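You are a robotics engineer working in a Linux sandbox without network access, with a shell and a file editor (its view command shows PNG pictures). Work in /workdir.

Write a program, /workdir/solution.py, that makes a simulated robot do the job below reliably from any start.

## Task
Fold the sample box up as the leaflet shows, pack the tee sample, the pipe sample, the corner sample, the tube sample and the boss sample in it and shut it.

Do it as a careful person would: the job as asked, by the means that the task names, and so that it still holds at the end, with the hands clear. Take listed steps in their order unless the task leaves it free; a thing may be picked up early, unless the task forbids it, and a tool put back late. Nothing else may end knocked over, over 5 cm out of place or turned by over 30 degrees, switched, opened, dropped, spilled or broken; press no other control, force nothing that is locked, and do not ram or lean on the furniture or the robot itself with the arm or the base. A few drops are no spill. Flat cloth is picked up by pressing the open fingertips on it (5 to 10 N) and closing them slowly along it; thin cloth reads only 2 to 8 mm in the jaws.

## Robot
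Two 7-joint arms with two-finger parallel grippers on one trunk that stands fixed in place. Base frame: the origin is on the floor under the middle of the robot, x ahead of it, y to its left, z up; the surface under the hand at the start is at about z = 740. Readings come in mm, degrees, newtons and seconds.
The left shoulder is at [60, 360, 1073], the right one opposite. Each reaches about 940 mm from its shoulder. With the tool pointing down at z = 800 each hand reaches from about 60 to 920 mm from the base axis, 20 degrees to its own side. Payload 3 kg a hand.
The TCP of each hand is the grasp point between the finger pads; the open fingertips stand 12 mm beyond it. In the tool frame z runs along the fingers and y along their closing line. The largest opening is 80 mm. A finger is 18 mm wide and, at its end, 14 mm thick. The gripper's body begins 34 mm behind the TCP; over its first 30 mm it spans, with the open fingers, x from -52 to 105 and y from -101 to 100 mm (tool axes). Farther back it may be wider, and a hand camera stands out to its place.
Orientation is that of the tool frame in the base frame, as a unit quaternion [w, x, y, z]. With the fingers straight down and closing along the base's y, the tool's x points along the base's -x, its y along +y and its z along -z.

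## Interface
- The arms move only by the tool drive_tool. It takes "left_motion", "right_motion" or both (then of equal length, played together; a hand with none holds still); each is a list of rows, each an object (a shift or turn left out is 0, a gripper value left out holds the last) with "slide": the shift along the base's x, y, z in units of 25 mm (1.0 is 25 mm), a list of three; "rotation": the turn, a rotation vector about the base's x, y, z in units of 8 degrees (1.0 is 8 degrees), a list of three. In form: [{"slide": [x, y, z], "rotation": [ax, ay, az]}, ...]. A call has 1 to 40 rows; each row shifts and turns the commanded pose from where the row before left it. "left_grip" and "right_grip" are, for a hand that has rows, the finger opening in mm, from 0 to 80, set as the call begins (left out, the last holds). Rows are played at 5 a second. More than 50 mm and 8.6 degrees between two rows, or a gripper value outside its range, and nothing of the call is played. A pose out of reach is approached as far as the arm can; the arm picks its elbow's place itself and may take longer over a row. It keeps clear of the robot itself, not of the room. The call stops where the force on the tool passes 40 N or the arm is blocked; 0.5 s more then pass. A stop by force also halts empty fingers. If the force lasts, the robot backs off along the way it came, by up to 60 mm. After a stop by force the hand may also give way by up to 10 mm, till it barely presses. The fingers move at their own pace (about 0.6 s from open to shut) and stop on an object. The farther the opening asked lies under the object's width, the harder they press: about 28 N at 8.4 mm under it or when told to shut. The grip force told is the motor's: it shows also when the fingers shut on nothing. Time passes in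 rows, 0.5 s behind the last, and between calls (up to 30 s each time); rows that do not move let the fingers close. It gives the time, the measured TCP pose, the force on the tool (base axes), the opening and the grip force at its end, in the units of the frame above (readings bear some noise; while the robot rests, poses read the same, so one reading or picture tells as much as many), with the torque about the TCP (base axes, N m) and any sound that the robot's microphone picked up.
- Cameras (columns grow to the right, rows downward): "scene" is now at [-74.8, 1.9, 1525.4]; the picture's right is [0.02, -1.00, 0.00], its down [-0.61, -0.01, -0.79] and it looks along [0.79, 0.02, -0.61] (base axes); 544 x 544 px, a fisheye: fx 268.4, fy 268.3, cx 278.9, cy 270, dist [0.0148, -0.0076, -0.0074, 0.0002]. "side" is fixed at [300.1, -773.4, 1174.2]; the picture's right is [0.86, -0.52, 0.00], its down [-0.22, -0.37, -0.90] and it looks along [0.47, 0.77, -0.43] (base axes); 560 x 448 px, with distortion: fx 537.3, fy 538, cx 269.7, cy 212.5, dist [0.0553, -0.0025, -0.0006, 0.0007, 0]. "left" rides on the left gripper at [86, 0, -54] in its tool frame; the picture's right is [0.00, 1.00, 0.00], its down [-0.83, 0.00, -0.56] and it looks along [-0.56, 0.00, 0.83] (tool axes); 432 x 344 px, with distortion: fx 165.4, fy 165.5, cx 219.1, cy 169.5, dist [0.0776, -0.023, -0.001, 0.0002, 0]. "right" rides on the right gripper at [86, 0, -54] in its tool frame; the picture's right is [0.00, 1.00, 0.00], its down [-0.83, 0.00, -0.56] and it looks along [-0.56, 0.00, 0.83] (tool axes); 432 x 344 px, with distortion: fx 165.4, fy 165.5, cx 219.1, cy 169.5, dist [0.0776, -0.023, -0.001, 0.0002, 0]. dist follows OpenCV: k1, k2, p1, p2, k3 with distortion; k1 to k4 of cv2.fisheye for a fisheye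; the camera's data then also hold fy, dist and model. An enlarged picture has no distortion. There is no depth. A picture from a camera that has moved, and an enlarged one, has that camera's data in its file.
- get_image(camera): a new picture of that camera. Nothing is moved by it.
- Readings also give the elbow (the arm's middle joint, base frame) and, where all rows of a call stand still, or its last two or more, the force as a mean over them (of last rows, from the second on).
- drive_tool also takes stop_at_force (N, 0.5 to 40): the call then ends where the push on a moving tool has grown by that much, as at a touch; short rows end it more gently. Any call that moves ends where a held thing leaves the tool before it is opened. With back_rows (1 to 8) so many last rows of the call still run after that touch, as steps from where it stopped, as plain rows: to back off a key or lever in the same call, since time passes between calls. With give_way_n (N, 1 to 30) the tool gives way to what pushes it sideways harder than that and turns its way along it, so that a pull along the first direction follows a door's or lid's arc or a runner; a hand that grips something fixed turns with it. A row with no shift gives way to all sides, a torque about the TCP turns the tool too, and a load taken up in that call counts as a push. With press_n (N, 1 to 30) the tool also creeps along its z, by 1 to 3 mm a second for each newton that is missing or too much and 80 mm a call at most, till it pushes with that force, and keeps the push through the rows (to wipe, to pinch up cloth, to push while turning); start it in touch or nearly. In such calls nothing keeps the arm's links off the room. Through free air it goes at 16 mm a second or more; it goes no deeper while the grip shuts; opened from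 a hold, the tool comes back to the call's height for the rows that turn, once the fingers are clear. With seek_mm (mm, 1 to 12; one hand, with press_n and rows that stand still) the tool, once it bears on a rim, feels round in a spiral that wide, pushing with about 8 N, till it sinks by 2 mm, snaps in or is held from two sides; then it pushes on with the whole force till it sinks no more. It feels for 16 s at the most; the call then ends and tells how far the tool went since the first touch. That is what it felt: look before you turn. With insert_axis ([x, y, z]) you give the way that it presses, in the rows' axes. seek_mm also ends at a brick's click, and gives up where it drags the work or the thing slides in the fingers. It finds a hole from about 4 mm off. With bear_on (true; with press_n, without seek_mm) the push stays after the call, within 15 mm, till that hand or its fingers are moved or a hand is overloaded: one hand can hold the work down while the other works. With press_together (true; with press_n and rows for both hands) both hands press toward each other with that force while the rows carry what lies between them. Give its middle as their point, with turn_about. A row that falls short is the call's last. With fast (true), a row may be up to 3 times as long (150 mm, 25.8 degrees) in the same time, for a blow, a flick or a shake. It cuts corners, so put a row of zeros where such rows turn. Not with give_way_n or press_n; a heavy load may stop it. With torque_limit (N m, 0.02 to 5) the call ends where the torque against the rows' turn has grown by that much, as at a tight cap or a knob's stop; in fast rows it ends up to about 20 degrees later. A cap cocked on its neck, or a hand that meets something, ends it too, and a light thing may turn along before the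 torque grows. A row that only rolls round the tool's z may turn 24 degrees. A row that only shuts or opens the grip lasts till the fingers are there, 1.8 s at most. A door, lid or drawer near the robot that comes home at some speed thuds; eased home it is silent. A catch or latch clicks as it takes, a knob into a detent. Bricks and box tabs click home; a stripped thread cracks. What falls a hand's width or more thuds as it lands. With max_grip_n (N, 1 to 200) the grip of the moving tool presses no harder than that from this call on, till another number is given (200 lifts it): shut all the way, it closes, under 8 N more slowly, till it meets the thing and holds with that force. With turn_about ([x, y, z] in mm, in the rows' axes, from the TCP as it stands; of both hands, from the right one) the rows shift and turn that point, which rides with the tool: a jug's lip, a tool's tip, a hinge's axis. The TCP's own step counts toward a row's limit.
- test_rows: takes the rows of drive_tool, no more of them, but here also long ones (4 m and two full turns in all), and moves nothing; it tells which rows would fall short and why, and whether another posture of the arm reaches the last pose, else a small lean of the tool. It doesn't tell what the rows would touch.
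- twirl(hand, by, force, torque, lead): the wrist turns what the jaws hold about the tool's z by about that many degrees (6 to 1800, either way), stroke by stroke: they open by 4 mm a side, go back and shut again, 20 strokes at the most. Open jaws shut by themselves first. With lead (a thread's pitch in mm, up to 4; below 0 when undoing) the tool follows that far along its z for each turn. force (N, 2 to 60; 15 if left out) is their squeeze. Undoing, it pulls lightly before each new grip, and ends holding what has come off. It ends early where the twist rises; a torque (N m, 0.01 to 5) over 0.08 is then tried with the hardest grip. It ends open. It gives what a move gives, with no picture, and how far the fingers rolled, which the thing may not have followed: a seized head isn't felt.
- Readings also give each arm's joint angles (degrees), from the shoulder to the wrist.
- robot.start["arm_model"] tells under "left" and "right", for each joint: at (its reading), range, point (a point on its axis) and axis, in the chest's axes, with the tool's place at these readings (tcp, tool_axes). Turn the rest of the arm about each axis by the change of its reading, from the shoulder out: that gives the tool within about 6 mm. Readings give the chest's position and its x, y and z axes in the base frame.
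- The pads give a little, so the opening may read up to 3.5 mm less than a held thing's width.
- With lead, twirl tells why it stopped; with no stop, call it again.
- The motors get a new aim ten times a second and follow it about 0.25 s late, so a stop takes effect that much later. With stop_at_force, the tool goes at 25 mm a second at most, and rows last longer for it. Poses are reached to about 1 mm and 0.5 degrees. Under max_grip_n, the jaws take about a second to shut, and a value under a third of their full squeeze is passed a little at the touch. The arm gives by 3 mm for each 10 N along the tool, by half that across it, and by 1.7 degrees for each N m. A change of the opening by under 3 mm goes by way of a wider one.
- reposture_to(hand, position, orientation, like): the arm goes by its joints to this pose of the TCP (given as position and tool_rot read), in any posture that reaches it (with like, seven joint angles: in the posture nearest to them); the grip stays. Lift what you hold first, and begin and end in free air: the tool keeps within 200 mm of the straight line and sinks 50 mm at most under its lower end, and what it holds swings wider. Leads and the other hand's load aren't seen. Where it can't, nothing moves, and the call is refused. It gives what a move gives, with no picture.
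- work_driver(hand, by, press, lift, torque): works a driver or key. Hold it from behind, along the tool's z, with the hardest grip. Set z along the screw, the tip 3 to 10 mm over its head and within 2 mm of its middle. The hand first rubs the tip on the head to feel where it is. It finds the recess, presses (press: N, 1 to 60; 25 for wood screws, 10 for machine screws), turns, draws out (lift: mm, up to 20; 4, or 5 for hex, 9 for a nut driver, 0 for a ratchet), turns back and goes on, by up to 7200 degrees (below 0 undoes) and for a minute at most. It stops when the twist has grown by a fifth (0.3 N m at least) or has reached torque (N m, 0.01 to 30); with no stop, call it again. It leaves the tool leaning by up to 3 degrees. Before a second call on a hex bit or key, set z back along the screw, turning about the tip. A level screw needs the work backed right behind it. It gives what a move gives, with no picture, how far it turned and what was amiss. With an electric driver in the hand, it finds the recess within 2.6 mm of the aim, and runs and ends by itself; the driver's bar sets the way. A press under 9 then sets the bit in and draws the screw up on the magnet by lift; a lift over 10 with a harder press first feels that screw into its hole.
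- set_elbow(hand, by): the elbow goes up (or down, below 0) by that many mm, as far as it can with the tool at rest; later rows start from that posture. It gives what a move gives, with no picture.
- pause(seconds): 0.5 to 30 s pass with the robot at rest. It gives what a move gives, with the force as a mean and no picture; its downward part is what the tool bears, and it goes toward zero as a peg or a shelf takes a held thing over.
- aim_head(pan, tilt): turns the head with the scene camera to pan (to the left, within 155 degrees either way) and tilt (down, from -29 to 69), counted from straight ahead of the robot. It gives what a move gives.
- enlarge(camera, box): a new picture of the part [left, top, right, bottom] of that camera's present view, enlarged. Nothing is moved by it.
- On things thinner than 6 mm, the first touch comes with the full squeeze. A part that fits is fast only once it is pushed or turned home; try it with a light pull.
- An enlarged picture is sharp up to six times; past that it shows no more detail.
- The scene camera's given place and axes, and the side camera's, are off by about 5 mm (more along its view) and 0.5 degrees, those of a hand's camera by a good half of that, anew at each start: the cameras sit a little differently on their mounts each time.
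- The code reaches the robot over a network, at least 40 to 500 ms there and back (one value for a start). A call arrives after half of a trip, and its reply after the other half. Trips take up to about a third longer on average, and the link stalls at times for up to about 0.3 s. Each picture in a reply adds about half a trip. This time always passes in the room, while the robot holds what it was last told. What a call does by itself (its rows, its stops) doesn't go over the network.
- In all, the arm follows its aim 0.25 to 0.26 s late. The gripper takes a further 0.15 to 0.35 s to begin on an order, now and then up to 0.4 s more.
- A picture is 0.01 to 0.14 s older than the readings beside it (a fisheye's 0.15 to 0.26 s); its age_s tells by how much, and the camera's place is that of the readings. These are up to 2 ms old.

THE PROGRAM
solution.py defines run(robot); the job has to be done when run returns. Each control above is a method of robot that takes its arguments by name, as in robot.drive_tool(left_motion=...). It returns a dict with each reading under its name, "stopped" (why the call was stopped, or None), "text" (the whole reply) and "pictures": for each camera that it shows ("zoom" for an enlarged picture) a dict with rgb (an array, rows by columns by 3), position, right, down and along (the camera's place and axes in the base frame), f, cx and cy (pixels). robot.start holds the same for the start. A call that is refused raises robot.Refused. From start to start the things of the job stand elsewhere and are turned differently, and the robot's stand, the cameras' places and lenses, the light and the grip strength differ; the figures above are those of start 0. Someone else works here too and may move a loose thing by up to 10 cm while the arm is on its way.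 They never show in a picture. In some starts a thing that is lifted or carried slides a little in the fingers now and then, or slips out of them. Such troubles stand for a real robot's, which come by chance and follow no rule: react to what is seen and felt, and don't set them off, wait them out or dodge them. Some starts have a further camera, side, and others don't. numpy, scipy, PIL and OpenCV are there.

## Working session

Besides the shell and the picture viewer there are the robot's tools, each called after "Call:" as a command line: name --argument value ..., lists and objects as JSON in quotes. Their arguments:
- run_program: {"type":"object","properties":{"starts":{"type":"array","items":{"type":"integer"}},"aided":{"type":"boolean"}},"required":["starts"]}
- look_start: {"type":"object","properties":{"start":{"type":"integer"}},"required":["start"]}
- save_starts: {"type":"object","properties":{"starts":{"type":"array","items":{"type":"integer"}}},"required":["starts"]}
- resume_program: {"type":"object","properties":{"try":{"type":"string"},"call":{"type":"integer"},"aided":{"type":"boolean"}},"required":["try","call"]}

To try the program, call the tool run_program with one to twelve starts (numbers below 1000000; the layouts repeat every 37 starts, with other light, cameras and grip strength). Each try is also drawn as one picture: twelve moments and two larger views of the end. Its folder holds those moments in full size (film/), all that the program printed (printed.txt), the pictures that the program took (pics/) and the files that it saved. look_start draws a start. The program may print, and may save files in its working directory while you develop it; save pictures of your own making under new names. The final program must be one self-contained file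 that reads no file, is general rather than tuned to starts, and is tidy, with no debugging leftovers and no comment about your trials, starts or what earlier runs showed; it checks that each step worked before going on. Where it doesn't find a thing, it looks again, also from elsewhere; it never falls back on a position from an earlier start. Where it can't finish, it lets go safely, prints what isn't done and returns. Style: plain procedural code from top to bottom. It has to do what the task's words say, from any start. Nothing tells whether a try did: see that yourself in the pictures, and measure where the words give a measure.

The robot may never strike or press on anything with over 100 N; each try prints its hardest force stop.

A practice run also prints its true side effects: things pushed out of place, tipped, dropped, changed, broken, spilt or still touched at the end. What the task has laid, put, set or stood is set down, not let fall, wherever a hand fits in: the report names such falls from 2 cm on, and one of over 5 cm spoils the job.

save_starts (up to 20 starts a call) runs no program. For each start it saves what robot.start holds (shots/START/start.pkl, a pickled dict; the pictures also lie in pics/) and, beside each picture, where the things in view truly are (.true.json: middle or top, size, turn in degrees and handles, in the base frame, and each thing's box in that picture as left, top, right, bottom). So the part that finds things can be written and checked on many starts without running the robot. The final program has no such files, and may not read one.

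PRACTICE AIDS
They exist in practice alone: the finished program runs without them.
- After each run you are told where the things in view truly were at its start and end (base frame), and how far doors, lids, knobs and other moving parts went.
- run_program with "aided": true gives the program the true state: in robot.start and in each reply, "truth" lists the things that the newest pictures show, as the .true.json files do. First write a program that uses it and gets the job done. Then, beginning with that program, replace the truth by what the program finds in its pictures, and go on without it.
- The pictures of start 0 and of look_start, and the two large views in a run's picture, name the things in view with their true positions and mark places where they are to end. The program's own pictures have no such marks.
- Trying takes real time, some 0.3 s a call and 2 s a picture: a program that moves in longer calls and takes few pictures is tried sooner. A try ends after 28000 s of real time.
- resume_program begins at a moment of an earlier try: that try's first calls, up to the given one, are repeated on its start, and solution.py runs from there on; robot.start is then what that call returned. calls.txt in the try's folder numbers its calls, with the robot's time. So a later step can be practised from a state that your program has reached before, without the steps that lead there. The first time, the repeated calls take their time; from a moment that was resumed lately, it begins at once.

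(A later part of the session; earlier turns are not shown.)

```bash
cd /workdir && cat src/40_motion.py src/70_pack.py; cat dev/d14.py dev/spy.py; cat b2.py; diff old/src_073/60_fold.py src/60_fold.py; diff old/src_073/90_main.py src/90_main.py
```

```text
# ---------------------------------------------------------------- moving the hands

def tool_frame(pose):
    lean = Rotation.from_rotvec([-pose[5], pose[4], 0], degrees=True)
    axes = (lean * Rotation.from_euler('z', pose[3], degrees=True)).as_matrix() @ np.diag([1.0, -1, -1])
    return np.array(pose[:3]) - 12 * axes[:, 2], axes


def measured(hand):
    w, x, y, z = S.reply[hand + '_tool_rot']
    axes = Rotation.from_quat([x, y, z, w]).as_matrix()
    slant = np.hypot(*axes[:2, 2])
    lean = -axes[:2, 2] * np.degrees(np.arctan2(slant, -axes[2, 2])) / max(slant, 1e-9)
    ahead = Rotation.from_rotvec([lean[1], -lean[0], 0], degrees=True).apply(axes[:, 0])
    heading = wrap(np.degrees(np.arctan2(ahead[1], ahead[0])), S.aim[hand][3])
    return np.array([*(S.reply[hand + '_position'] + 12 * axes[:, 2]), heading, *lean])


def force(hand):
    return np.array(S.reply[hand + '_force'], float)


def width(hand):
    return S.reply[hand + '_gripper_width']


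def rows_through(poses):
    frames = [tool_frame(pose) for pose in poses]
    return [{'slide': ((b[0] - a[0]) / 25).tolist(),
             'rotation': (Rotation.from_matrix(b[1] @ a[1].T).as_rotvec(degrees=True) / 8).tolist()}
            for a, b in zip(frames, frames[1:])]


def move(paths, mm=40.0, deg=8.0, grips=None, hold=0, may_stop=False, **options):
    """Moves hands through their lists of poses, together, at mm and deg a row, and rests for hold rows."""
    for hand in paths:
        if np.linalg.norm(force(hand)) < 2.5 and np.linalg.norm((measured(hand) - S.aim[hand])[:3]) > 2:
            S.aim[hand] = measured(hand)
    tracks = {hand: [S.aim[hand]] for hand in paths}
    legs = max(len(path) for path in paths.values())
    for leg in range(legs):
        ways = {hand: path[min(leg, len(path) - 1)] - tracks[hand][-1] for hand, path in paths.items()}
        length = max(np.linalg.norm(way[:3]) + 0.21 * np.hypot(*way[4:]) for way in ways.values())
        count = int(np.ceil(max(0.5, length / mm, *[np.linalg.norm(way[3:]) / deg for way in ways.values()]) - 1e-6))
        shares = [k / count for k in range(1, count)]
        if leg == legs - 1 and length / count > 10:
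            shares += [1 - rest / count for rest in (0.45, 0.18, 0.05)]
        for hand, way in ways.items():
            tracks[hand] += [tracks[hand][-1] + way * share for share in shares + [1]]
    rows = {hand: rows_through(track + track[-1:] * hold) for hand, track in tracks.items()}
    for first in range(0, max(map(len, rows.values())), 40):
        S.reply = S.robot.drive_tool(**{hand + '_motion': rows[hand][first:first + 40] for hand in paths},
                                     **{hand + '_grip': float(grip) for hand, grip in (grips or {}).items()},
                                     **options)
        S.clicks += S.reply['text'].partition('heard:')[2].count('click')
        if S.reply['stopped']:
            break
    for hand in S.aim:
        off = np.linalg.norm((measured(hand) - S.aim[hand])[:3])
        if hand in paths:
            S.aim[hand] = measured(hand) if S.reply['stopped'] or 'press_n' in options else tracks[hand][-1]
        elif S.reply['stopped'] and np.linalg.norm(force(hand)) < 10 and off > 5:
            S.aim[hand] = measured(hand)
    if S.reply['stopped'] and not may_stop:
        raise Trouble(S.reply['stopped'])
    for hand in paths:
        off = np.linalg.norm((measured(hand) - S.aim[hand])[:3])
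        if 'out of reach' in S.reply['text'] and off > 8 + np.linalg.norm(force(hand)):
            S.aim[hand] = measured(hand)
            raise Trouble(f'the {hand} hand fell short')


def go(hand, *path, grip=None, **options):
    move({hand: path}, grips=None if grip is None else {hand: grip}, **options)


def at(x, y, z, heading, lean_x=0.0, lean_y=0.0):
    """A hand pose given in the box's frame."""
    yaw = S.frame[2]
    return np.array([*(S.frame[:2] + turn((x, y), yaw)), BENCH + z, heading + yaw, *turn((lean_x, lean_y), yaw)])


def above(pose, z):
    return np.array([*pose[:2], BENCH + z, *pose[3:]])


def rise(hand, z=100.0, **options):
    go(hand, above(S.aim[hand], max(z, S.aim[hand][2] - BENCH)), **options)


def way_to(hand, pose, z):
    """A path to a pose at a height that clears the box and the samples, bowed round the arm's own shoulder."""
    start, end = (above(place, max(z, place[2] - BENCH)) for place in (S.aim[hand], pose))
    middle = (start + end) / 2
    first, half, last = (np.linalg.norm(place[:2] - SHOULDER[hand]) for place in (start, middle, end))
    wanted = min(480, (first + last) / 2)
    middle[:2] += (middle[:2] - SHOULDER[hand]) * (wanted / half - 1)
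    needed = (start[2] > S.aim[hand][2] + 5, half < wanted - 25, end[2] > pose[2] + 5, True)
    return [place for place, need in zip((start, middle, end, pose), needed) if need]


def travel(hand, pose, z=100.0, **options):
    go(hand, *way_to(hand, pose, z), **options)


def untwist(hand):
    """Brings the elbow back over the line from shoulder to hand, where it has wandered off."""
    joints = S.reply[hand + '_joint angles']
    if abs(joints[2]) > 35:
        sign = -SIDE[hand]
        way = np.degrees(np.arctan2(*(S.aim[hand][:2] - SHOULDER[hand])[::-1]))
        like = [sign * way, joints[1], 0, joints[3], 0, joints[5], sign * (way + 180 - S.aim[hand][3])]
        S.reply = S.robot.reposture_to(hand=hand, position=list(S.reply[hand + '_position']),
                                       orientation=list(S.reply[hand + '_tool_rot']), like=list(map(float, like)))


def park(hand, y=None):
    """Takes a hand out of the way, to its own side of the box."""
    y = S.box[1] + 330 * SIDE[hand] if y is None else y
    pose = np.array([590, np.clip(y, -560, 560), BENCH + 150, 180 - 90 * SIDE[hand], 0, 0])
    if np.abs(pose - S.aim[hand]).max() > 25:
        travel(hand, pose, 78)
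    untwist(hand)


def pinch(hand, pose, least, most):
    """Shuts the jaws at a pose and checks that they hold something of the right thickness."""
    go(hand, pose, grip=0, hold=4)
    if width(hand) > most:
        go(hand, pose, hold=3)
    if not least < width(hand) < most:
        raise Trouble(f'the {hand} jaws read {width(hand)} mm')


def release(hand, opening):
    go(hand, S.aim[hand], grip=opening, hold=3)


def hover(hand, x, y, heading, lean_x, lean_y):
    """Brings the shut fingertips to just over the flat card."""
    along, across = turn((lean_x, lean_y), -heading)
    pose = at(x, y, 6.3 + 7 * abs(sin(along)) + 12 * abs(sin(across)), heading, lean_x, lean_y)
    travel(hand, above(pose, 90), grip=0)
    go(hand, pose, hold=1)


def bear(hand, newtons):
    """Presses the card down from hover(); the push stays till the hand moves."""
    go(hand, S.aim[hand] - [0, 0, 5, 0, 0, 0], mm=1, hold=2, may_stop=True)
    for _ in range(6):
        missing = newtons - force(hand)[2]
        if missing < 3:
            return
        go(hand, S.aim[hand] - [0, 0, missing / 2.9, 0, 0, 0], mm=1.5, hold=2, may_stop=True)
    raise Trouble(f'the {hand} hand finds nothing to hold down')


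def let_go():
    """Sets down what is carried, opens what pinches and lifts both hands clear."""
    if S.carried is not None and width(S.carrier) > 2:
        try:
            travel(S.carrier, above(S.carried, 30), 76, mm=20)
            go(S.carrier, S.carried, mm=3, stop_at_force=6, may_stop=True)
        except (Trouble, S.robot.Refused):
            pass
    S.carried = None
    for hand in sorted(S.aim, key=lambda hand: (1.2 < width(hand) < 6, -S.aim[hand][2])):  # the tray's holder last
        try:
            if 1.2 < width(hand) < 60:
                go(hand, measured(hand), grip=width(hand) + 20, hold=3, may_stop=True, max_grip_n=200)
            rise(hand, 80, mm=15, may_stop=True)
        except (Trouble, S.robot.Refused):
            pass



# ---------------------------------------------------------------- handling the samples

def from_shoulder(point, hand='left'):
    """How far a point is from a hand's shoulder, and at which heading."""
    dx, dy = point[0] - SHOULDER[hand][0], point[1] - SHOULDER[hand][1]
    return np.hypot(dx, dy), np.degrees(np.arctan2(dy, dx)) + 360 * (hand == 'right')


def scan():
    """Finds the samples that lie outside the box, and how much room there is at each point of the bench."""
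    xs, ys = np.arange(S.edge - 70, 1060, 2.0), np.arange(-320, 640, 2.0)
    pic = close_up('scene', overview(), [(x, y, BENCH) for x in xs[::40] for y in ys[::40]])
    free = cv2.morphologyEx((from_above(pic, pic['bench'], xs, ys) > 0.5).astype(np.uint8), cv2.MORPH_CLOSE, disc(3))
    S.room = *np.meshgrid(xs, ys, indexing='ij'), 2 * cv2.distanceTransform(free, cv2.DIST_L2, 5)
    found, wanted = [], len(SAMPLES) - len(S.packed)
    for y in (None, 330, 80):  # what the head misses is looked for from the left hand
        if y is not None:
            travel('left', np.array([650, y, BENCH + 260, 90, 0, 0]), hold=1)
            pic = picture('left')
            pic['other'][int(project(pic, S.aim['left'][:3])[1]) - 12:] = 0  # the hand's own fingers
        for point in find_samples(pic, xs, ys, S.box, S.folds):
            in_reach = point[0] > S.edge and min(from_shoulder(point, hand)[0] for hand in SHOULDER) < STRETCH + 15
            if in_reach and all(np.linalg.norm(point - other) > 45 for other in found):
                found.append(point)
        if len(found) >= wanted:
            break
    S.loose = sorted(found[:wanted], key=lambda point: -from_shoulder(point)[0])


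def in_the_way(x, y):
    """Whether a sample there would meet the blank or the hands that fold it, or be too far to turn to."""
    u, v = turn((x - S.box[0], y - S.box[1]), -S.box[2])
    by_blank = (np.abs(u) < 195) & (v > -380) & (v < 245)
    return by_blank | (x < S.edge + 300) & (y < FOLD_Y + 365) | (from_shoulder((x, y))[0] > REACH)


def inspect(hand, point):
    """Looks straight down on the sample near a point with a hand's camera."""
    for _ in range(3):
        distance, way = from_shoulder(point, hand)
        swing = np.interp(distance, [480, 640], [100, 0])
        pose = np.array([0, 0, 0, way + SIDE[hand] * max(30, swing), *turn((-20, 0), way + SIDE[hand] * swing)])
        tcp, axes = tool_frame(pose)
        pose[:3] = [*point, BENCH + 175] - tcp - axes @ [86, 0, -54]
        travel(hand, pose, 85, hold=1)
        pic = close_up(hand, picture(hand), [(*(point + turn((85, 0), a)), BENCH) for a in range(0, 360, 30)])
        kind, middle, heading, breadth = describe_sample(pic, point)
        if np.linalg.norm(middle - point) < 14:
            return kind, middle, heading, breadth
        point = middle
    raise Trouble('the sample is not seen well')


def pick_up(hand, point):
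    """Takes up the sample near a point and gives its kind and its middle from the fingers."""
    kind, middle, heading, breadth = inspect(hand, point)
    distance, way = from_shoulder(middle, hand)
    place = middle + turn((0, 12 * (kind == 'corner')), heading)
    opening, least, most = SAMPLES[kind][:3] if kind in SAMPLES else (min(80, breadth + 20), 2, 60)
    if kind == 'pipe':
        others = [other - middle for other in S.loose if np.linalg.norm(other - middle) > 30] + [turn((200, 0), 90)]
        heading = np.degrees(np.arctan2(*min(others, key=np.linalg.norm)[::-1]))
    if distance > REACH:
        heading = way + np.clip(wrap(heading - way, 0, 90), -15, 15) * (kind != 'pipe')
        lean = turn((-np.interp(distance, [REACH, 830, 875], [8, 25, 42]), 0), heading)
        place -= turn((max(0, distance - STRETCH), 0), way)
        pose, opening, least, most = np.array([*place, BENCH + 17, heading, *lean]), 76, 2, 60
    else:
        heading = wrap(heading, way + 90 * SIDE[hand], 90 if kind == 'boss' else 180)
        pose = np.array([*place, BENCH + (12 if kind in SAMPLES else 8), heading, 0, 0])
    travel(hand, above(pose, 44), 85, grip=opening)
    go(hand, pose, mm=5, hold=1, stop_at_force=8)
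    pinch(hand, pose, least, most)
    S.carrier, S.carried = hand, pose
    go(hand, above(pose, pose[2] - BENCH + 38), mm=12, hold=1)
    return kind, turn(middle - place, -heading)


def set_down(pose, height):
    """Carries the sample to a pose, lowers it till it stands and lets go of it."""
    hand = S.carrier
    held = width(hand)
    go(hand, above(S.aim[hand], height), above(pose, height), mm=25)
    S.carried = pose
    go(hand, above(pose, max(pose[2] - BENCH + 8, height - 34)), mm=12)
    go(hand, pose + [0, 0, 4, 0, 0, 0], mm=5, stop_at_force=5, may_stop=True)
    if not S.reply['stopped']:
        go(hand, pose - [0, 0, 1, 0, 0, 0], mm=1.2, hold=1, stop_at_force=3, may_stop=True)
    S.carried = None
    kept = width(hand) > 2
    release(hand, min(80, max(held, width(hand)) + 10))
    rise(hand, 90, mm=20)
    if not kept:
        raise Trouble('the sample slipped')


def in_turn(points):
    """The first of these samples; after each mishap, another one."""
    return points[S.mishaps % len(points)]


def room_made():
    scan()
    return not any(in_the_way(*point) for point in S.loose)


def move_aside(point=None):
    """Stands a sample in easy reach of the left hand and clear of the folding; the right hand fetches far ones."""
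    if point is None:
        point = in_turn([point for point in S.loose if in_the_way(*point)])
    x, y, room = S.room
    distance = from_shoulder((x, y))[0]
    left, right = (from_shoulder(point, hand)[0] for hand in SHOULDER)
    if left > max(STRETCH - 35, right):
        hand, leaning, cost = 'right', right > REACH + 40, distance
        own = from_shoulder((x, y), hand)[0]
        allowed = (own > 620) & (own < max(right, REACH - 10)) & (distance < STRETCH - 50)
    else:
        hand, leaning = 'left', left > REACH + 40
        cost = y + 0.3 * np.abs(distance - 500 - 240 * leaning)
        allowed = ~(in_the_way(x, y) | in_the_way(x - 18, y - 18)) & (distance < REACH - 25)
    cost = cost + 30 * np.maximum(0, 58 + 30 * leaning - room)
    best = np.where(allowed & (x > S.edge + 45), cost, np.inf).argmin()
    _, offset = pick_up(hand, point)
    spot, pose = np.array([x.flat[best], y.flat[best]]), S.carried
    swing = from_shoulder(spot, hand)[1] - from_shoulder(pose, hand)[1]
    if hand == 'left' and not pose[4:].any():
        swing = wrap(90 - pose[3])
    pose = np.array([*(spot - turn(offset, pose[3] + swing)), pose[2], pose[3] + swing, *turn(pose[4:], swing)])
    set_down(pose, pose[2] - BENCH + 38)


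def look_inside():
    """Where steel is seen in the box, on a grid of 1 mm in the box's frame."""
    pic = locate()
    x, y = np.meshgrid(np.arange(-88, 89.0), np.arange(-76, 72.0), indexing='ij')
    uv = project(pic, in_base(S.box, np.column_stack([x.ravel(), y.ravel(), np.full(x.size, 18)])))
    taken = binary_fill_holes(sample_at(pic['card'], uv).reshape(x.shape) < 0.5).astype(np.float32)
    return x, y, cv2.morphologyEx(taken, cv2.MORPH_OPEN, disc(7))


def all_packed():
    S.inside = look_inside()
    area = S.inside[2].sum()
    if S.packing is not None and area > S.area + 600:
        S.packed.append(S.packing)
    S.packing, S.area = None, area
    return len(S.packed) == len(SAMPLES)


def pack_sample():
    settle(PACK_Y)
    scan()
    if not S.loose:
        raise Trouble('no sample is to be seen within reach')
    point = in_turn(S.loose[::-1])
    if from_shoulder(point)[0] > REACH - 5:
        move_aside(point)
        return
    kind, offset = pick_up('left', point)
    if kind not in SAMPLES or kind in S.packed:
        kind = next(kind for kind in SAMPLES if kind not in S.packed)
    slot, (half_x, half_y) = SAMPLES[kind][3:]
    x, y, taken = S.inside
    overlap = cv2.boxFilter(cv2.erode(taken, disc(9)), -1, (2 * half_y, 2 * half_x), normalize=False)
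    shift = -turn(offset, 90)
    fits = (np.abs(x + shift[0]) < 57 - width('left') / 2) & (np.abs(x) < 66) & (np.abs(y + 2) < 48)
    best = np.where(fits, overlap + np.hypot(x + shift[0] - slot[0], y - slot[1]), np.inf).argmin()
    S.packing = kind
    set_down(at(x.flat[best] + shift[0], y.flat[best], S.carried[2] - BENCH + CARD, 90), 76)
_run, _until = run, until
def after_scan(r):
    T = {k[:-7]: np.array(v['centre'][:2]) for k, v in D.last.items() if k.endswith(' sample')}
    near = [min(T, key=lambda k: np.linalg.norm(T[k] - p)) for p in S.loose] if T else []
    print(f'   [{D.calls}] scan', ' '.join(f'{k}{p.round()}e{np.linalg.norm(T[k] - p):.0f}' for k, p in zip(near, S.loose)), len(S.loose))
def after_inspect(r, h, p):
    T = {k[:-7]: v for k, v in D.last.items() if k.endswith(' sample')}
    if not T: return print(f'   [{D.calls}] inspect', r)
    k = min(T, key=lambda k: np.linalg.norm(T[k]['centre'][:2] - r[1]))
    print(f"   [{D.calls}] inspect {r[0]} is {k} err {r[1] - T[k]['centre'][:2]} {wrap(r[2] - T[k]['yaw'], 0, {'corner': 360, 'boss': 90, 'pipe': 1e-3}.get(k, 180)):.0f} tilt {T[k].get('tilt')}")
traced('locate', after_locate); traced('scan', after_scan); traced('inspect', after_inspect)
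traced('survey', lambda r: (after_locate(r), print('   edge', S.edge, S.mount)))
traced('all_packed', lambda r: print(f'   [{D.calls}] packed {S.packed} area {S.area:.0f}'))
traced('lid_shut', lambda r: print(f'   [{D.calls}] shut {r} {believed()} || {true_folds()}'))
def until(done, act, what, tries=4):
    global RESUME
    if RESUME:
        if RESUME['what'] != what: return
        vars(S).update(RESUME['state']); D.calls += RESUME['calls']; RESUME = None
    pickle.dump(dict(what=what, calls=D.calls, state={k: v for k, v in state().items() if k not in ('room', 'inside')}), open(f'at_{D.calls:04d}.pkl', 'wb'))
    print(f'## {what} call {D.calls} t={D.t:.0f}')
    if what == STOP: raise Trouble('dev stop')
    _until(done, act, what, tries)
def run(robot):
    spy = Spy(robot)
    if RESUME: spy.aim_head = lambda **kw: robot.start
    try: _run(spy)
    except Exception: print(traceback.format_exc()[-900:])
    print(f't={D.t:.0f}')
    spy.get_image(camera='left')
STOP = None; RESUME = None
TRACE = set()
_fit, _mis = fit, mismatch
def fit(*a, **k):
    r = _fit(*a, **k); S.share = r[3]; return r
def mismatch(pics, pose, folds, doubt=0.5):
    r = _mis(pics, pose, folds, doubt)
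    if doubt == 0: open('margins.txt', 'a').write(f'{D.calls} {S.share:.2f} {r:.4f}\n')
    return r

TRACE = {'shut_lid'}
def mismatch(pics, pose, folds, doubt=0.5):
    r = _mis(pics, pose, folds, doubt)
    if doubt == 0: open('margins.txt', 'a').write(f'{D.calls} {S.share:.2f} {r:.4f}\n')
    if len(pics) == 1 and pics[0]['rgb'].shape[0] == 344: print(f"   [{D.calls}] raised? back={folds.get('back')} {r:.2f}")
    return r
traced('all_packed', lambda r: print('      ', true_folds(), 'lidz', D.last.get('lid', {}).get('centre', [0, 0, 0])[2] - BENCH) if len(S.packed) in (0, 5) else None)


# ======================= dev wrapper =======================
import pickle, traceback, time as _time
from PIL import Image
np.set_printoptions(precision=1, suppress=True, linewidth=200)
_log = []
D = SimpleNamespace(calls=0, T={}, n=0, t=0, q3={})
def print(*a):
    _log.append(' '.join(str(x) for x in a))
    open('log.txt', 'w').write('\n'.join(_log) + '\n')
def things(r):
    t = r.get('truth') or []
    return t.get('things', t) if isinstance(t, dict) else t
class Spy:
    def __init__(s, r): s.r = r; s.start = r.start; s.Refused = r.Refused; s.note(r.start)
    def note(s, r):
        D.last = {x['name'].replace('sample box ', ''): x for x in things(r)}
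        D.T.update(D.last)
    def __getattr__(s, k):
        def f(**kw):
            D.calls += 1
            r = getattr(s.r, k)(**kw)
            D.t = r.get('t', D.t)
            if things(r): s.note(r)
            if k in ('get_image', 'enlarge'):
                name = 'zoom' if k == 'enlarge' else kw['camera']
                pic = dict(r['pictures'][name])
                cv2.imwrite(f"p{D.calls:04d}_{kw['camera']}{'z' * (name == 'zoom')}.png", pic.pop('rgb')[..., ::-1])
                pickle.dump(dict(pic=pic, truth=D.last, state=state()), open(f"p{D.calls:04d}_{kw['camera']}{'z' * (name == 'zoom')}.pkl", 'wb'))
            elif k != 'test_rows':
                extra = [l for l in r['text'].split('\n') if not l.startswith(('t:', 'left_', 'right_', 'chest', 'head', 'stops so')) and 'joints allow' not in l and 'stopped: None' not in l]
                q = {h: r.get(h + '_joint angles') for h in ('left', 'right')}
                for h in q:
                    if q[h] is not None and (k == 'reposture_to' and h == kw['hand'] or abs(q[h][2]) > 70 and abs(q[h][2] - D.q3.get(h, 0)) > 25): D.q3[h] = q[h][2]; extra.append(f'{k} {h} {np.round(q[h])}')
                extra = [l for l in extra if l and 'by as much as was asked' not in l]
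                if extra: print(f'   [{D.calls}]', ' | '.join(extra)[:260])
            return r
        return f
def state():
    return {k: v for k, v in vars(S).items() if k not in ('robot', 'reply')}
def true_box():
    b = D.T.get('sample box')
    return None if b is None else np.array([*b['centre'][:2], wrap(b['yaw'] - 180)])
def true_folds():
    return ' '.join(f"{''.join(w[0] for w in k.split())}={x['now']:.0f}" for k, x in sorted(D.last.items()) if abs(x.get('now', 0)) > 1)
def believed():
    return ' '.join(f"{''.join(w[0] for w in k.split())}={v:.0f}" for k, v in S.folds.items() if v > 1)
def traced(name, after=None, mark=False):
    f = globals()[name]
    def g(*a, **kw):
        if mark:
            pickle.dump(dict(calls=D.calls, state=state()), open(f'at_{D.calls:04d}_{name}.pkl', 'wb'))
            print(f'## {name}{a if a and not isinstance(a[0], dict) else ""} call {D.calls} t={D.t:.0f}')
        try:
            r = f(*a, **kw)
        except Exception as e:
            if mark or after: print(f'   !! {name} [{D.calls}]: {type(e).__name__} {str(e)[:150]}')
            raise
        if after: after(r, *a, **kw)
        return r
    g.__name__ = name
    globals()[name] = g
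ALIAS = {'near': 'right', 'far': 'left'}
def true_fold(name):
    if name == 'base': return 0
    w = name.split()
    key = {'front': 'front wall', 'rim': 'wall top', 'inner': 'inner wall', 'back': 'back wall', 'lid': 'lid', 'flap': 'lid flap'}.get(name) or ' '.join([ALIAS[w[0]], *w[1:]]).replace('wing', 'lid wing')
    return D.T.get(key, {}).get('now', float('nan'))
def after_locate(r, *a, **kw):
    t = true_box()
    err = '' if t is None else np.array([*(S.box - t)[:2], wrap(S.box[2] - t[2])])
    folds = ' '.join(f"{''.join(w[0] for w in k.split())}={S.folds.get(k, 0):.0f}/{true_fold(k):.0f}" for k in PANELS if k in a or k == 'back' and k in S.folds or abs(S.folds.get(k, 0) - true_fold(k)) > 9)
    print(f"   [{D.calls}] box {S.box.round()} err {err} {getattr(S, 'share', 0):.2f} {folds}")
TRACE = {'shut_lid', 'front_wall'}
_trace = []
D.tracing = False
def local(h):
    p = measured(h); return np.array([*turn(p[:2] - S.frame[:2], -S.frame[2]), p[2] - BENCH])
_move = move
def move(paths, *a, **kw):
    try: _move(paths, *a, **kw)
    finally:
        if D.tracing:
            try: S.robot.get_image(camera='side' if 'side' in S.robot.start['pictures'] else 'scene')
            except Exception: S.robot.get_image(camera='scene')
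            t = true_box(); b = D.last.get('sample box', {})
            _trace.append(f'[{D.calls}] ' + ' '.join(f'{h[0]}{local(h).round()} F{force(h).round()} w{width(h):.0f}' for h in paths) + f" | {' '.join(w for w in true_folds().split() if w.split('=')[0] in D.tracing)} box{'' if t is None else (t - S.frame).round()} t{b.get('tilt')} lidz {D.last.get('lid', {}).get('centre', [0, 0, 0])[2] - BENCH:.0f}")
            open('trace.txt', 'w').write('\n'.join(_trace) + '\n')
def tracing(name, keys):
    f = globals()[name]
    def g(*a, **kw):
        D.tracing = name in TRACE and keys; _trace.append('## ' + name)
        try: return f(*a, **kw)
        finally: D.tracing = False
    globals()[name] = g
tracing('shut_lid', ('bw', 'l', 'lf', 'llw', 'rlw')); tracing('front_wall', ('fw', 'wt', 'iw'))
# b2.py RUN [start]: anomalies only
import sys,re,glob
for d in sorted(glob.glob(f'/workdir/runs/{sys.argv[1]}_start{sys.argv[2] if len(sys.argv)>2 else "*"}')):
    out=[]; F={}; step=''
    for l in open(d+'/log.txt').read().split('\n'):
        n=len(out)
        if l.startswith('##'): step=re.sub(r'## (\w+) (the )?(.*) call (\d+) t=(\d+)',r'|\3:',l); continue
        if ' box [' in l:
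            m=re.search(r'\[(\d+)\] box.*err \[(.*)\] (\S+) ?(.*)',l)
            if not m: continue
            e=[abs(float(x)) for x in m[2].split()]
            if max(e[:2])>3.2 or e[2]>1.5: out.append(f'[{m[1]}]E[{m[2]}]')
            if 0<float(m[3])<.56: out.append(f'[{m[1]}]s{m[3]}')
            for w in m[4].split():
                k,v=w.split('='); a,b=map(float,v.split('/'))
                if k in('ns','fs','f','fw','nw') and b>5: F.setdefault(k,b)
                if abs(a-b)>(14 if k.endswith('e') else 7): out.append(f'[{m[1]}]{w}')
        elif 'inspect' in l and '!!' not in l:
            w=l.split()
            if len(w)>4 and w[3]=='is' and (w[2]!=w[4] or w[-1]!='0' or abs(float(w[-3]))>6): out.append(l.strip())
        elif '] shut' in l:
            if ' b=' in l: out.append('shut '+l.split()[2]+' '+' '.join(w for w in l.split() if w.split('=')[0] in ('b','l','bw')))
        elif any(k in l for k in ('scan','!!','] packed','reposture_to','drive_tool','heard: click')) or 'edge' in l[:8] or not l.strip(): pass
        else:
            s=re.sub(r' ?\(the readings are.*|; the commanded pose.*|the force on the tool passed its limit at |out of reach, approached as far as the arm can: row \d+ |\(1 is at the shoulder\)|stopped in | hand','',l.strip())
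            if ': row' in s and s[0]!='[': s='RETRY'
            out.append('<'+s[:130]+'>')
        if len(out)>n and step: out.insert(n,step); step=''
    print(d.split('_start')[1],' '.join(f'{k}{v:.0f}' for k,v in F.items()),*out)
278a279,324
> def holding_front(tilt=0.0):
>     """Where the left hand holds the front wall with the tray tipped forward about it."""
>     y, z = turn((-4.5, 22), -tilt)
>     return at(0, 83 + y, z, 180, 0, tilt)
> 
> 
> def hold_front():
>     travel('left', holding_front(), grip=30)
>     pinch('left', holding_front(), 6, 13)
> 
> 
> def raise_back():
>     """The left hand tips the tray, so that a right finger gets under the flap's end and raises the back wall."""
>     def raising(angle, tilt=0.0, lead=1.5):
>         y, z = turn((-164.5, 1.5), -tilt)
>         u, up = pushing(angle, 246, np.interp(angle, [20, 60], [26, 16]), 32, lead=lead)
>         return at(0, 83 + y - u, z + up, 270, 0, -32)
> 
>     go('left', *[holding_front(tilt) for tilt in (5, 10, 15)], mm=4, deg=2.5, hold=2)
>     go('right', raising(11, 15, -20), hold=1)
>     go('right', raising(11, 15, 0), raising(15, 15), raising(20, 15), mm=8, hold=1)
>     tilts = (12, 9, 6, 3, 0)
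>     move({'left': [holding_front(tilt) for tilt in tilts],
>           'right': [raising(40 - tilt * 4 / 3, tilt) for tilt in tilts]}, mm=12, hold=1)
>     go('right', *[raising(angle) for angle in range(43, 104, 5)], mm=22, hold=8)
>     pics, upright = [picture('right')], {**S.folds, 'back': 90, 'lid': 14}
>     S.back_raised = mismatch(pics, S.box, upright) < mismatch(pics, S.box, S.folds)
>     go('right', *[raising(angle, 0, 0) for angle in range(95, 29, -5)], raising(30, 0, -25), mm=22, hold=1)
> 
> 
> def back_wall():
>     """Folds the back wall up. It springs back, and the lid is laid on the bench for its wings to be folded."""
>     settle(PACK_Y)
>     travel('right', at(0, -380, 130, 270, 0, -32), 165, grip=0)
>     hold_front()
>     if S.folds['back'] < LID_DOWN:
>         raise_back()
>     travel('right', at(0, -231, 200, 270), 200)
>     go('right', at(0, -231, 20, 270), at(0, -270, 10, 270), mm=15)
>     go('left', holding_front(6), holding_front(12), mm=4, deg=2.5, hold=15)
>     go('left', holding_front(6), holding_front(), mm=4, deg=2.5)
>     rise('right', mm=15)
>     release('left', 30)
>     rise('left')
> 
> 
322c368
<     flat = S.folds.get('back', 0) < 30
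---
>     flat = S.folds['back'] < 30
326,333c372,379
<         travel('right', above(lifting(0), 100), grip=44)
<         travel('left', at(0, 78.5, 22, 180), grip=30)
<         pinch('left', at(0, 78.5, 22, 180), 6, 13)
<         go('right', lifting(0), mm=20)
<         pinch('right', lifting(0), 1.2, 5)
<         S.folds['back'] = 10
<         go('right', *[lifting(angle) for angle in range(5, 46, 5)], mm=15, hold=10)
<         go('right', *[lifting(angle) for angle in range(40, 19, -5)], mm=15)
---
>         wing = lifting(max(0, S.folds['back']))
>         travel('right', above(wing, 110), grip=44)
>         hold_front()
>         go('right', wing, mm=20)
>         pinch('right', wing, 1.2, 5)
>         S.folds['lid'] = 0
>         go('right', *[lifting(angle) for angle in range(10, 51, 5)], mm=15, hold=10)
>         go('right', *[lifting(angle) for angle in range(45, 19, -5)], mm=15)
39c39
<     if not S.folds.get('back'):
---
>     if 'lid' not in S.folds:
48c48
<     S.folds.update(back=max(1, folds['back']), lid=folds['lid'])
---
>     S.folds.update(back=folds['back'], lid=folds['lid'])
58c58
<     S.folds, S.clicks, S.surveyed = {}, 0, False
---
>     S.folds, S.clicks, S.surveyed, S.back_raised = {}, 0, False, False
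69c69
<         until(all_packed, pack_sample, 'packing the samples', 14)
---
>         until(lambda: not folded(LID_DOWN, 'back') and S.back_raised, back_wall, 'folding the back wall up')
72a73
>         until(all_packed, pack_sample, 'packing the samples', 14)
```

```bash
cd /workdir && ls runs | tail -30; for d in runs/077_*; do echo == $d; grep -A14 '## packing' $d/log.txt | head -4; grep -B4 -A6 '## shutting' $d/log.txt; head -12 $d/trace.txt; done 2>&1 | cut -c1-220
```

```text
073_start126
073_start127
073_start128
073_start129
073_start130
073_start131
073_start132
073_start133
073_start134
074_start1
075_start112
076_start119
076_start121
076_start122
077_start101
077_start119
077_start121
077_start122
078_start101
078_start112
078_start113
078_start114
078_start115
078_start116
078_start117
078_start118
078_start119
078_start120
078_start121
078_start122
== runs/077_start101
head: cannot open 'runs/077_start101/trace.txt' for reading: No such file or directory
== runs/077_start119
## packing the samples call 392 t=948
   [396] box [552.  21.  -0.] err [-2.5 -0.  -0.1] 0.66 f=63/54 nw=86/97 fw=83/96
   [396] packed [] area 0
       fw=90 iw=98 lbe=90 lfe=90 ls=90 rbe=90 rfe=90 rs=89 wt=81 lidz -740.0
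   [494] inspect corner is corner err [-5.1  3.1] -0 tilt 0
   [509] box [553.  21.  -0.] err [-1.7 -0.2 -0.1] 0.66 nw=84/97 fw=85/96
   [509] packed ['tube', 'tee', 'pipe', 'boss', 'corner'] area 7934
       fw=90 iw=98 lbe=90 lfe=90 ls=90 rbe=90 rfe=90 rs=89 wt=81 lidz -740.0
## shutting the lid call 509 t=1163
   [509] shut False ns=89 fs=90 nbe=90 fbe=90 nfe=90 ffe=90 f=90 r=79 i=100 f=63 fw=85 nw=84 || fw=90 iw=98 lbe=90 lfe=90 ls=90 rbe=90 rfe=90 rs=89 wt=81
   [558] shut True ns=89 fs=90 nbe=90 fbe=90 nfe=90 ffe=90 f=90 r=79 i=100 b=90 f=63 fw=85 nw=84 l=90 || 
The box is folded, packed and shut.
t=1240
## front_wall
## shut_lid
[511] r[  87. -232.  100.] F[ 0. -0. -0.] w45 | bw=6 llw=96 lf=54 rlw=97 box[2. 0. 0.] t0 lidz 16
[513] l[-1. 77. 23.] F[-0.  0.  0.] w30 | llw=96 lf=54 box[2. 0. 0.] t0 lidz 16
[515] l[-1. 77. 23.] F[-1.  1.  0.] w9 | llw=96 lf=54 box[ 1. -1.  0.] t0 lidz 16
[517] r[  88. -231.   24.] F[ 0. -0.  0.] w45 | llw=96 lf=54 box[ 1. -1.  0.] t0 lidz 16
[519] r[  88. -231.   24.] F[-0.  1. -1.] w3 | llw=90 lf=54 box[ 2. -2.  0.] t0 lidz 16
[521] r[  87. -172.  124.] F[-1.  0. -4.] w3 | llw=90 lf=54 box[ 1. -1.  0.] t0 lidz 103
[523] r[  88. -215.   74.] F[ 0. -1.  0.] w3 | llw=90 lf=54 box[ 1. -2.  0.] t0 lidz 58
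[525] r[  88. -215.   74.] F[ 1. -0. -0.] w44 | llw=90 lf=54 box[ 1. -1.  0.] t0 lidz 26
[527] r[  88. -214.  170.] F[ 0. -0.  0.] w44 | llw=90 lf=54 box[ 1. -1.  0.] t0 lidz -740
[529] r[   0. -346.   12.] F[-1.  0. -0.] w0 | lf=54 rlw=97 box[ 1. -1.  0.] t0 lidz 26
== runs/077_start121
## packing the samples call 368 t=960
   [372] box [450.  22.  -0.] err [-1.9  0.9 -0.3] 0.62 f=65/55 fw=85/97
   [372] packed [] area 0
       fw=90 iw=98 lbe=91 lfe=90 ls=90 rbe=91 rfe=90 rs=89 wt=81 lidz -740.0
   [479] reposture_to left [ -2.  11.   3. 132.  -2.  37. -88.]
   [483] box [450.  22.  -0.] err [-2.   1.1 -0.3] 0.62 f=64/55 nw=86/99 fw=85/97
   [483] packed ['pipe', 'tee', 'boss', 'tube', 'corner'] area 8637
       fw=90 iw=98 lbe=91 lfe=90 ls=90 rbe=91 rfe=90 rs=89 wt=81 lidz -740.0
## shutting the lid call 483 t=1207
   [483] shut False ns=88 fs=89 nbe=90 fbe=90 nfe=90 ffe=90 f=90 r=79 i=100 f=64 fw=85 nw=86 || fw=90 iw=98 lbe=91 lfe=90 ls=90 rbe=91 rfe=90 rs=89 wt=81
   [532] shut True ns=88 fs=89 nbe=90 fbe=90 nfe=90 ffe=90 f=90 r=79 i=100 b=87 f=64 fw=85 nw=86 l=90 || 
The box is folded, packed and shut.
t=1298
## front_wall
## shut_lid
[485] r[  86. -232.   99.] F[-0.  0. -0.] w44 | bw=7 llw=97 lf=55 rlw=99 box[ 2. -1.  0.] t0 lidz 17
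[487] l[-0. 78. 21.] F[-1.  0.  0.] w30 | llw=97 lf=55 box[ 2. -1.  0.] t0 lidz -740
[489] l[-0. 78. 22.] F[-1.  1.  3.] w10 | llw=97 lf=55 box[ 2. -1.  0.] t0 lidz -740
[491] r[  87. -232.   23.] F[-1. -0.  0.] w44 | llw=97 lf=55 box[ 2. -1.  0.] t0 lidz 16
[493] r[  87. -232.   23.] F[ 0. -2.  0.] w3 | llw=90 lf=55 box[ 1. -0. -1.] t0 lidz 16
[495] r[  86. -174.  123.] F[ 1. -1.  1.] w3 | llw=90 l=2 lf=55 box[ 1. -0. -1.] t0 lidz 101
[497] r[  86. -215.   74.] F[ 3. -2. -0.] w3 | llw=90 l=1 lf=55 box[ 1. -0. -1.] t0 lidz 59
[499] r[  86. -215.   74.] F[-0. -0.  1.] w44 | llw=90 l=1 lf=55 box[ 1. -1.  0.] t0 lidz 30
[501] r[  86. -215.  169.] F[-1.  0.  2.] w44 | llw=90 lf=55 box[ 1. -1.  0.] t0 lidz -740
[503] r[   1. -346.   12.] F[ 0.  0. -0.] w0 | l=1 lf=55 box[ 2. -0.  0.] t0 lidz 28
== runs/077_start122
## packing the samples call 364 t=843
   [368] box [605.  20.   0.] err [-0.   1.2  0.1] 0.68 
   [368] packed [] area 0
       fw=90 iw=98 lbe=90 lfe=90 ls=90 rbe=90 rfe=90 rs=89 wt=81 lidz -740.0
   [493] reposture_to left [ -3.  12.   4. 131.  -1.  37. -88.]
   [497] box [605.  20.   0.] err [0.4 1.4 0.2] 0.68 
   [497] packed ['boss', 'tee', 'corner', 'pipe', 'tube'] area 8668
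       fw=90 iw=98 lbe=90 lfe=90 ls=90 rbe=90 rfe=90 rs=89 wt=81 lidz -740.0
## shutting the lid call 497 t=1087
   [497] shut False ns=88 fs=91 nbe=90 fbe=90 nfe=90 ffe=90 f=90 r=79 i=100 f=59 fw=93 nw=87 || fw=90 iw=98 lbe=90 lfe=90 ls=90 rbe=90 rfe=90 rs=89 wt=81
   [546] shut True ns=88 fs=91 nbe=90 fbe=90 nfe=90 ffe=90 f=90 r=79 i=100 b=87 f=59 fw=93 nw=87 l=91 || 
The box is folded, packed and shut.
t=1164
## front_wall
## shut_lid
[499] r[  86. -232.  100.] F[0. 0. 0.] w44 | bw=4 llw=98 lf=55 rlw=91 box[-0. -1. -0.] t0 lidz 10
[501] l[-0. 78. 21.] F[-1.  0.  0.] w30 | llw=98 lf=55 box[-0. -1. -0.] t0 lidz 10
[503] l[-0. 78. 20.] F[-1. -1.  0.] w10 | llw=98 lf=55 box[-0. -0. -0.] t0 lidz 10
[505] r[  86. -232.   24.] F[ 0. -1. -0.] w44 | llw=98 lf=55 box[-0. -0. -0.] t0 lidz 10
[507] r[  87. -233.   24.] F[ 1. -1.  0.] w3 | llw=90 lf=55 box[-0. -0. -0.] t0 lidz 10
[509] r[  87. -173.  123.] F[ 1. -3.  1.] w3 | llw=90 l=3 lf=55 box[-0.  1. -0.] t0 lidz 96
[511] r[  86. -216.   74.] F[ 1. -1. -0.] w3 | llw=90 l=2 lf=55 box[-0. -0. -0.] t0 lidz 52
[513] r[  87. -216.   74.] F[-0.  1.  0.] w44 | llw=90 l=2 lf=55 box[-0. -0. -0.] t0 lidz 27
[515] r[  87. -216.  170.] F[ 0. -0. -1.] w44 | llw=90 lf=55 box[-0. -0. -0.] t0 lidz -740
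[517] r[   0. -347.   13.] F[-0.  1. -0.] w0 | l=2 lf=55 box[-0. -0.  1.] t0 lidz 27
```

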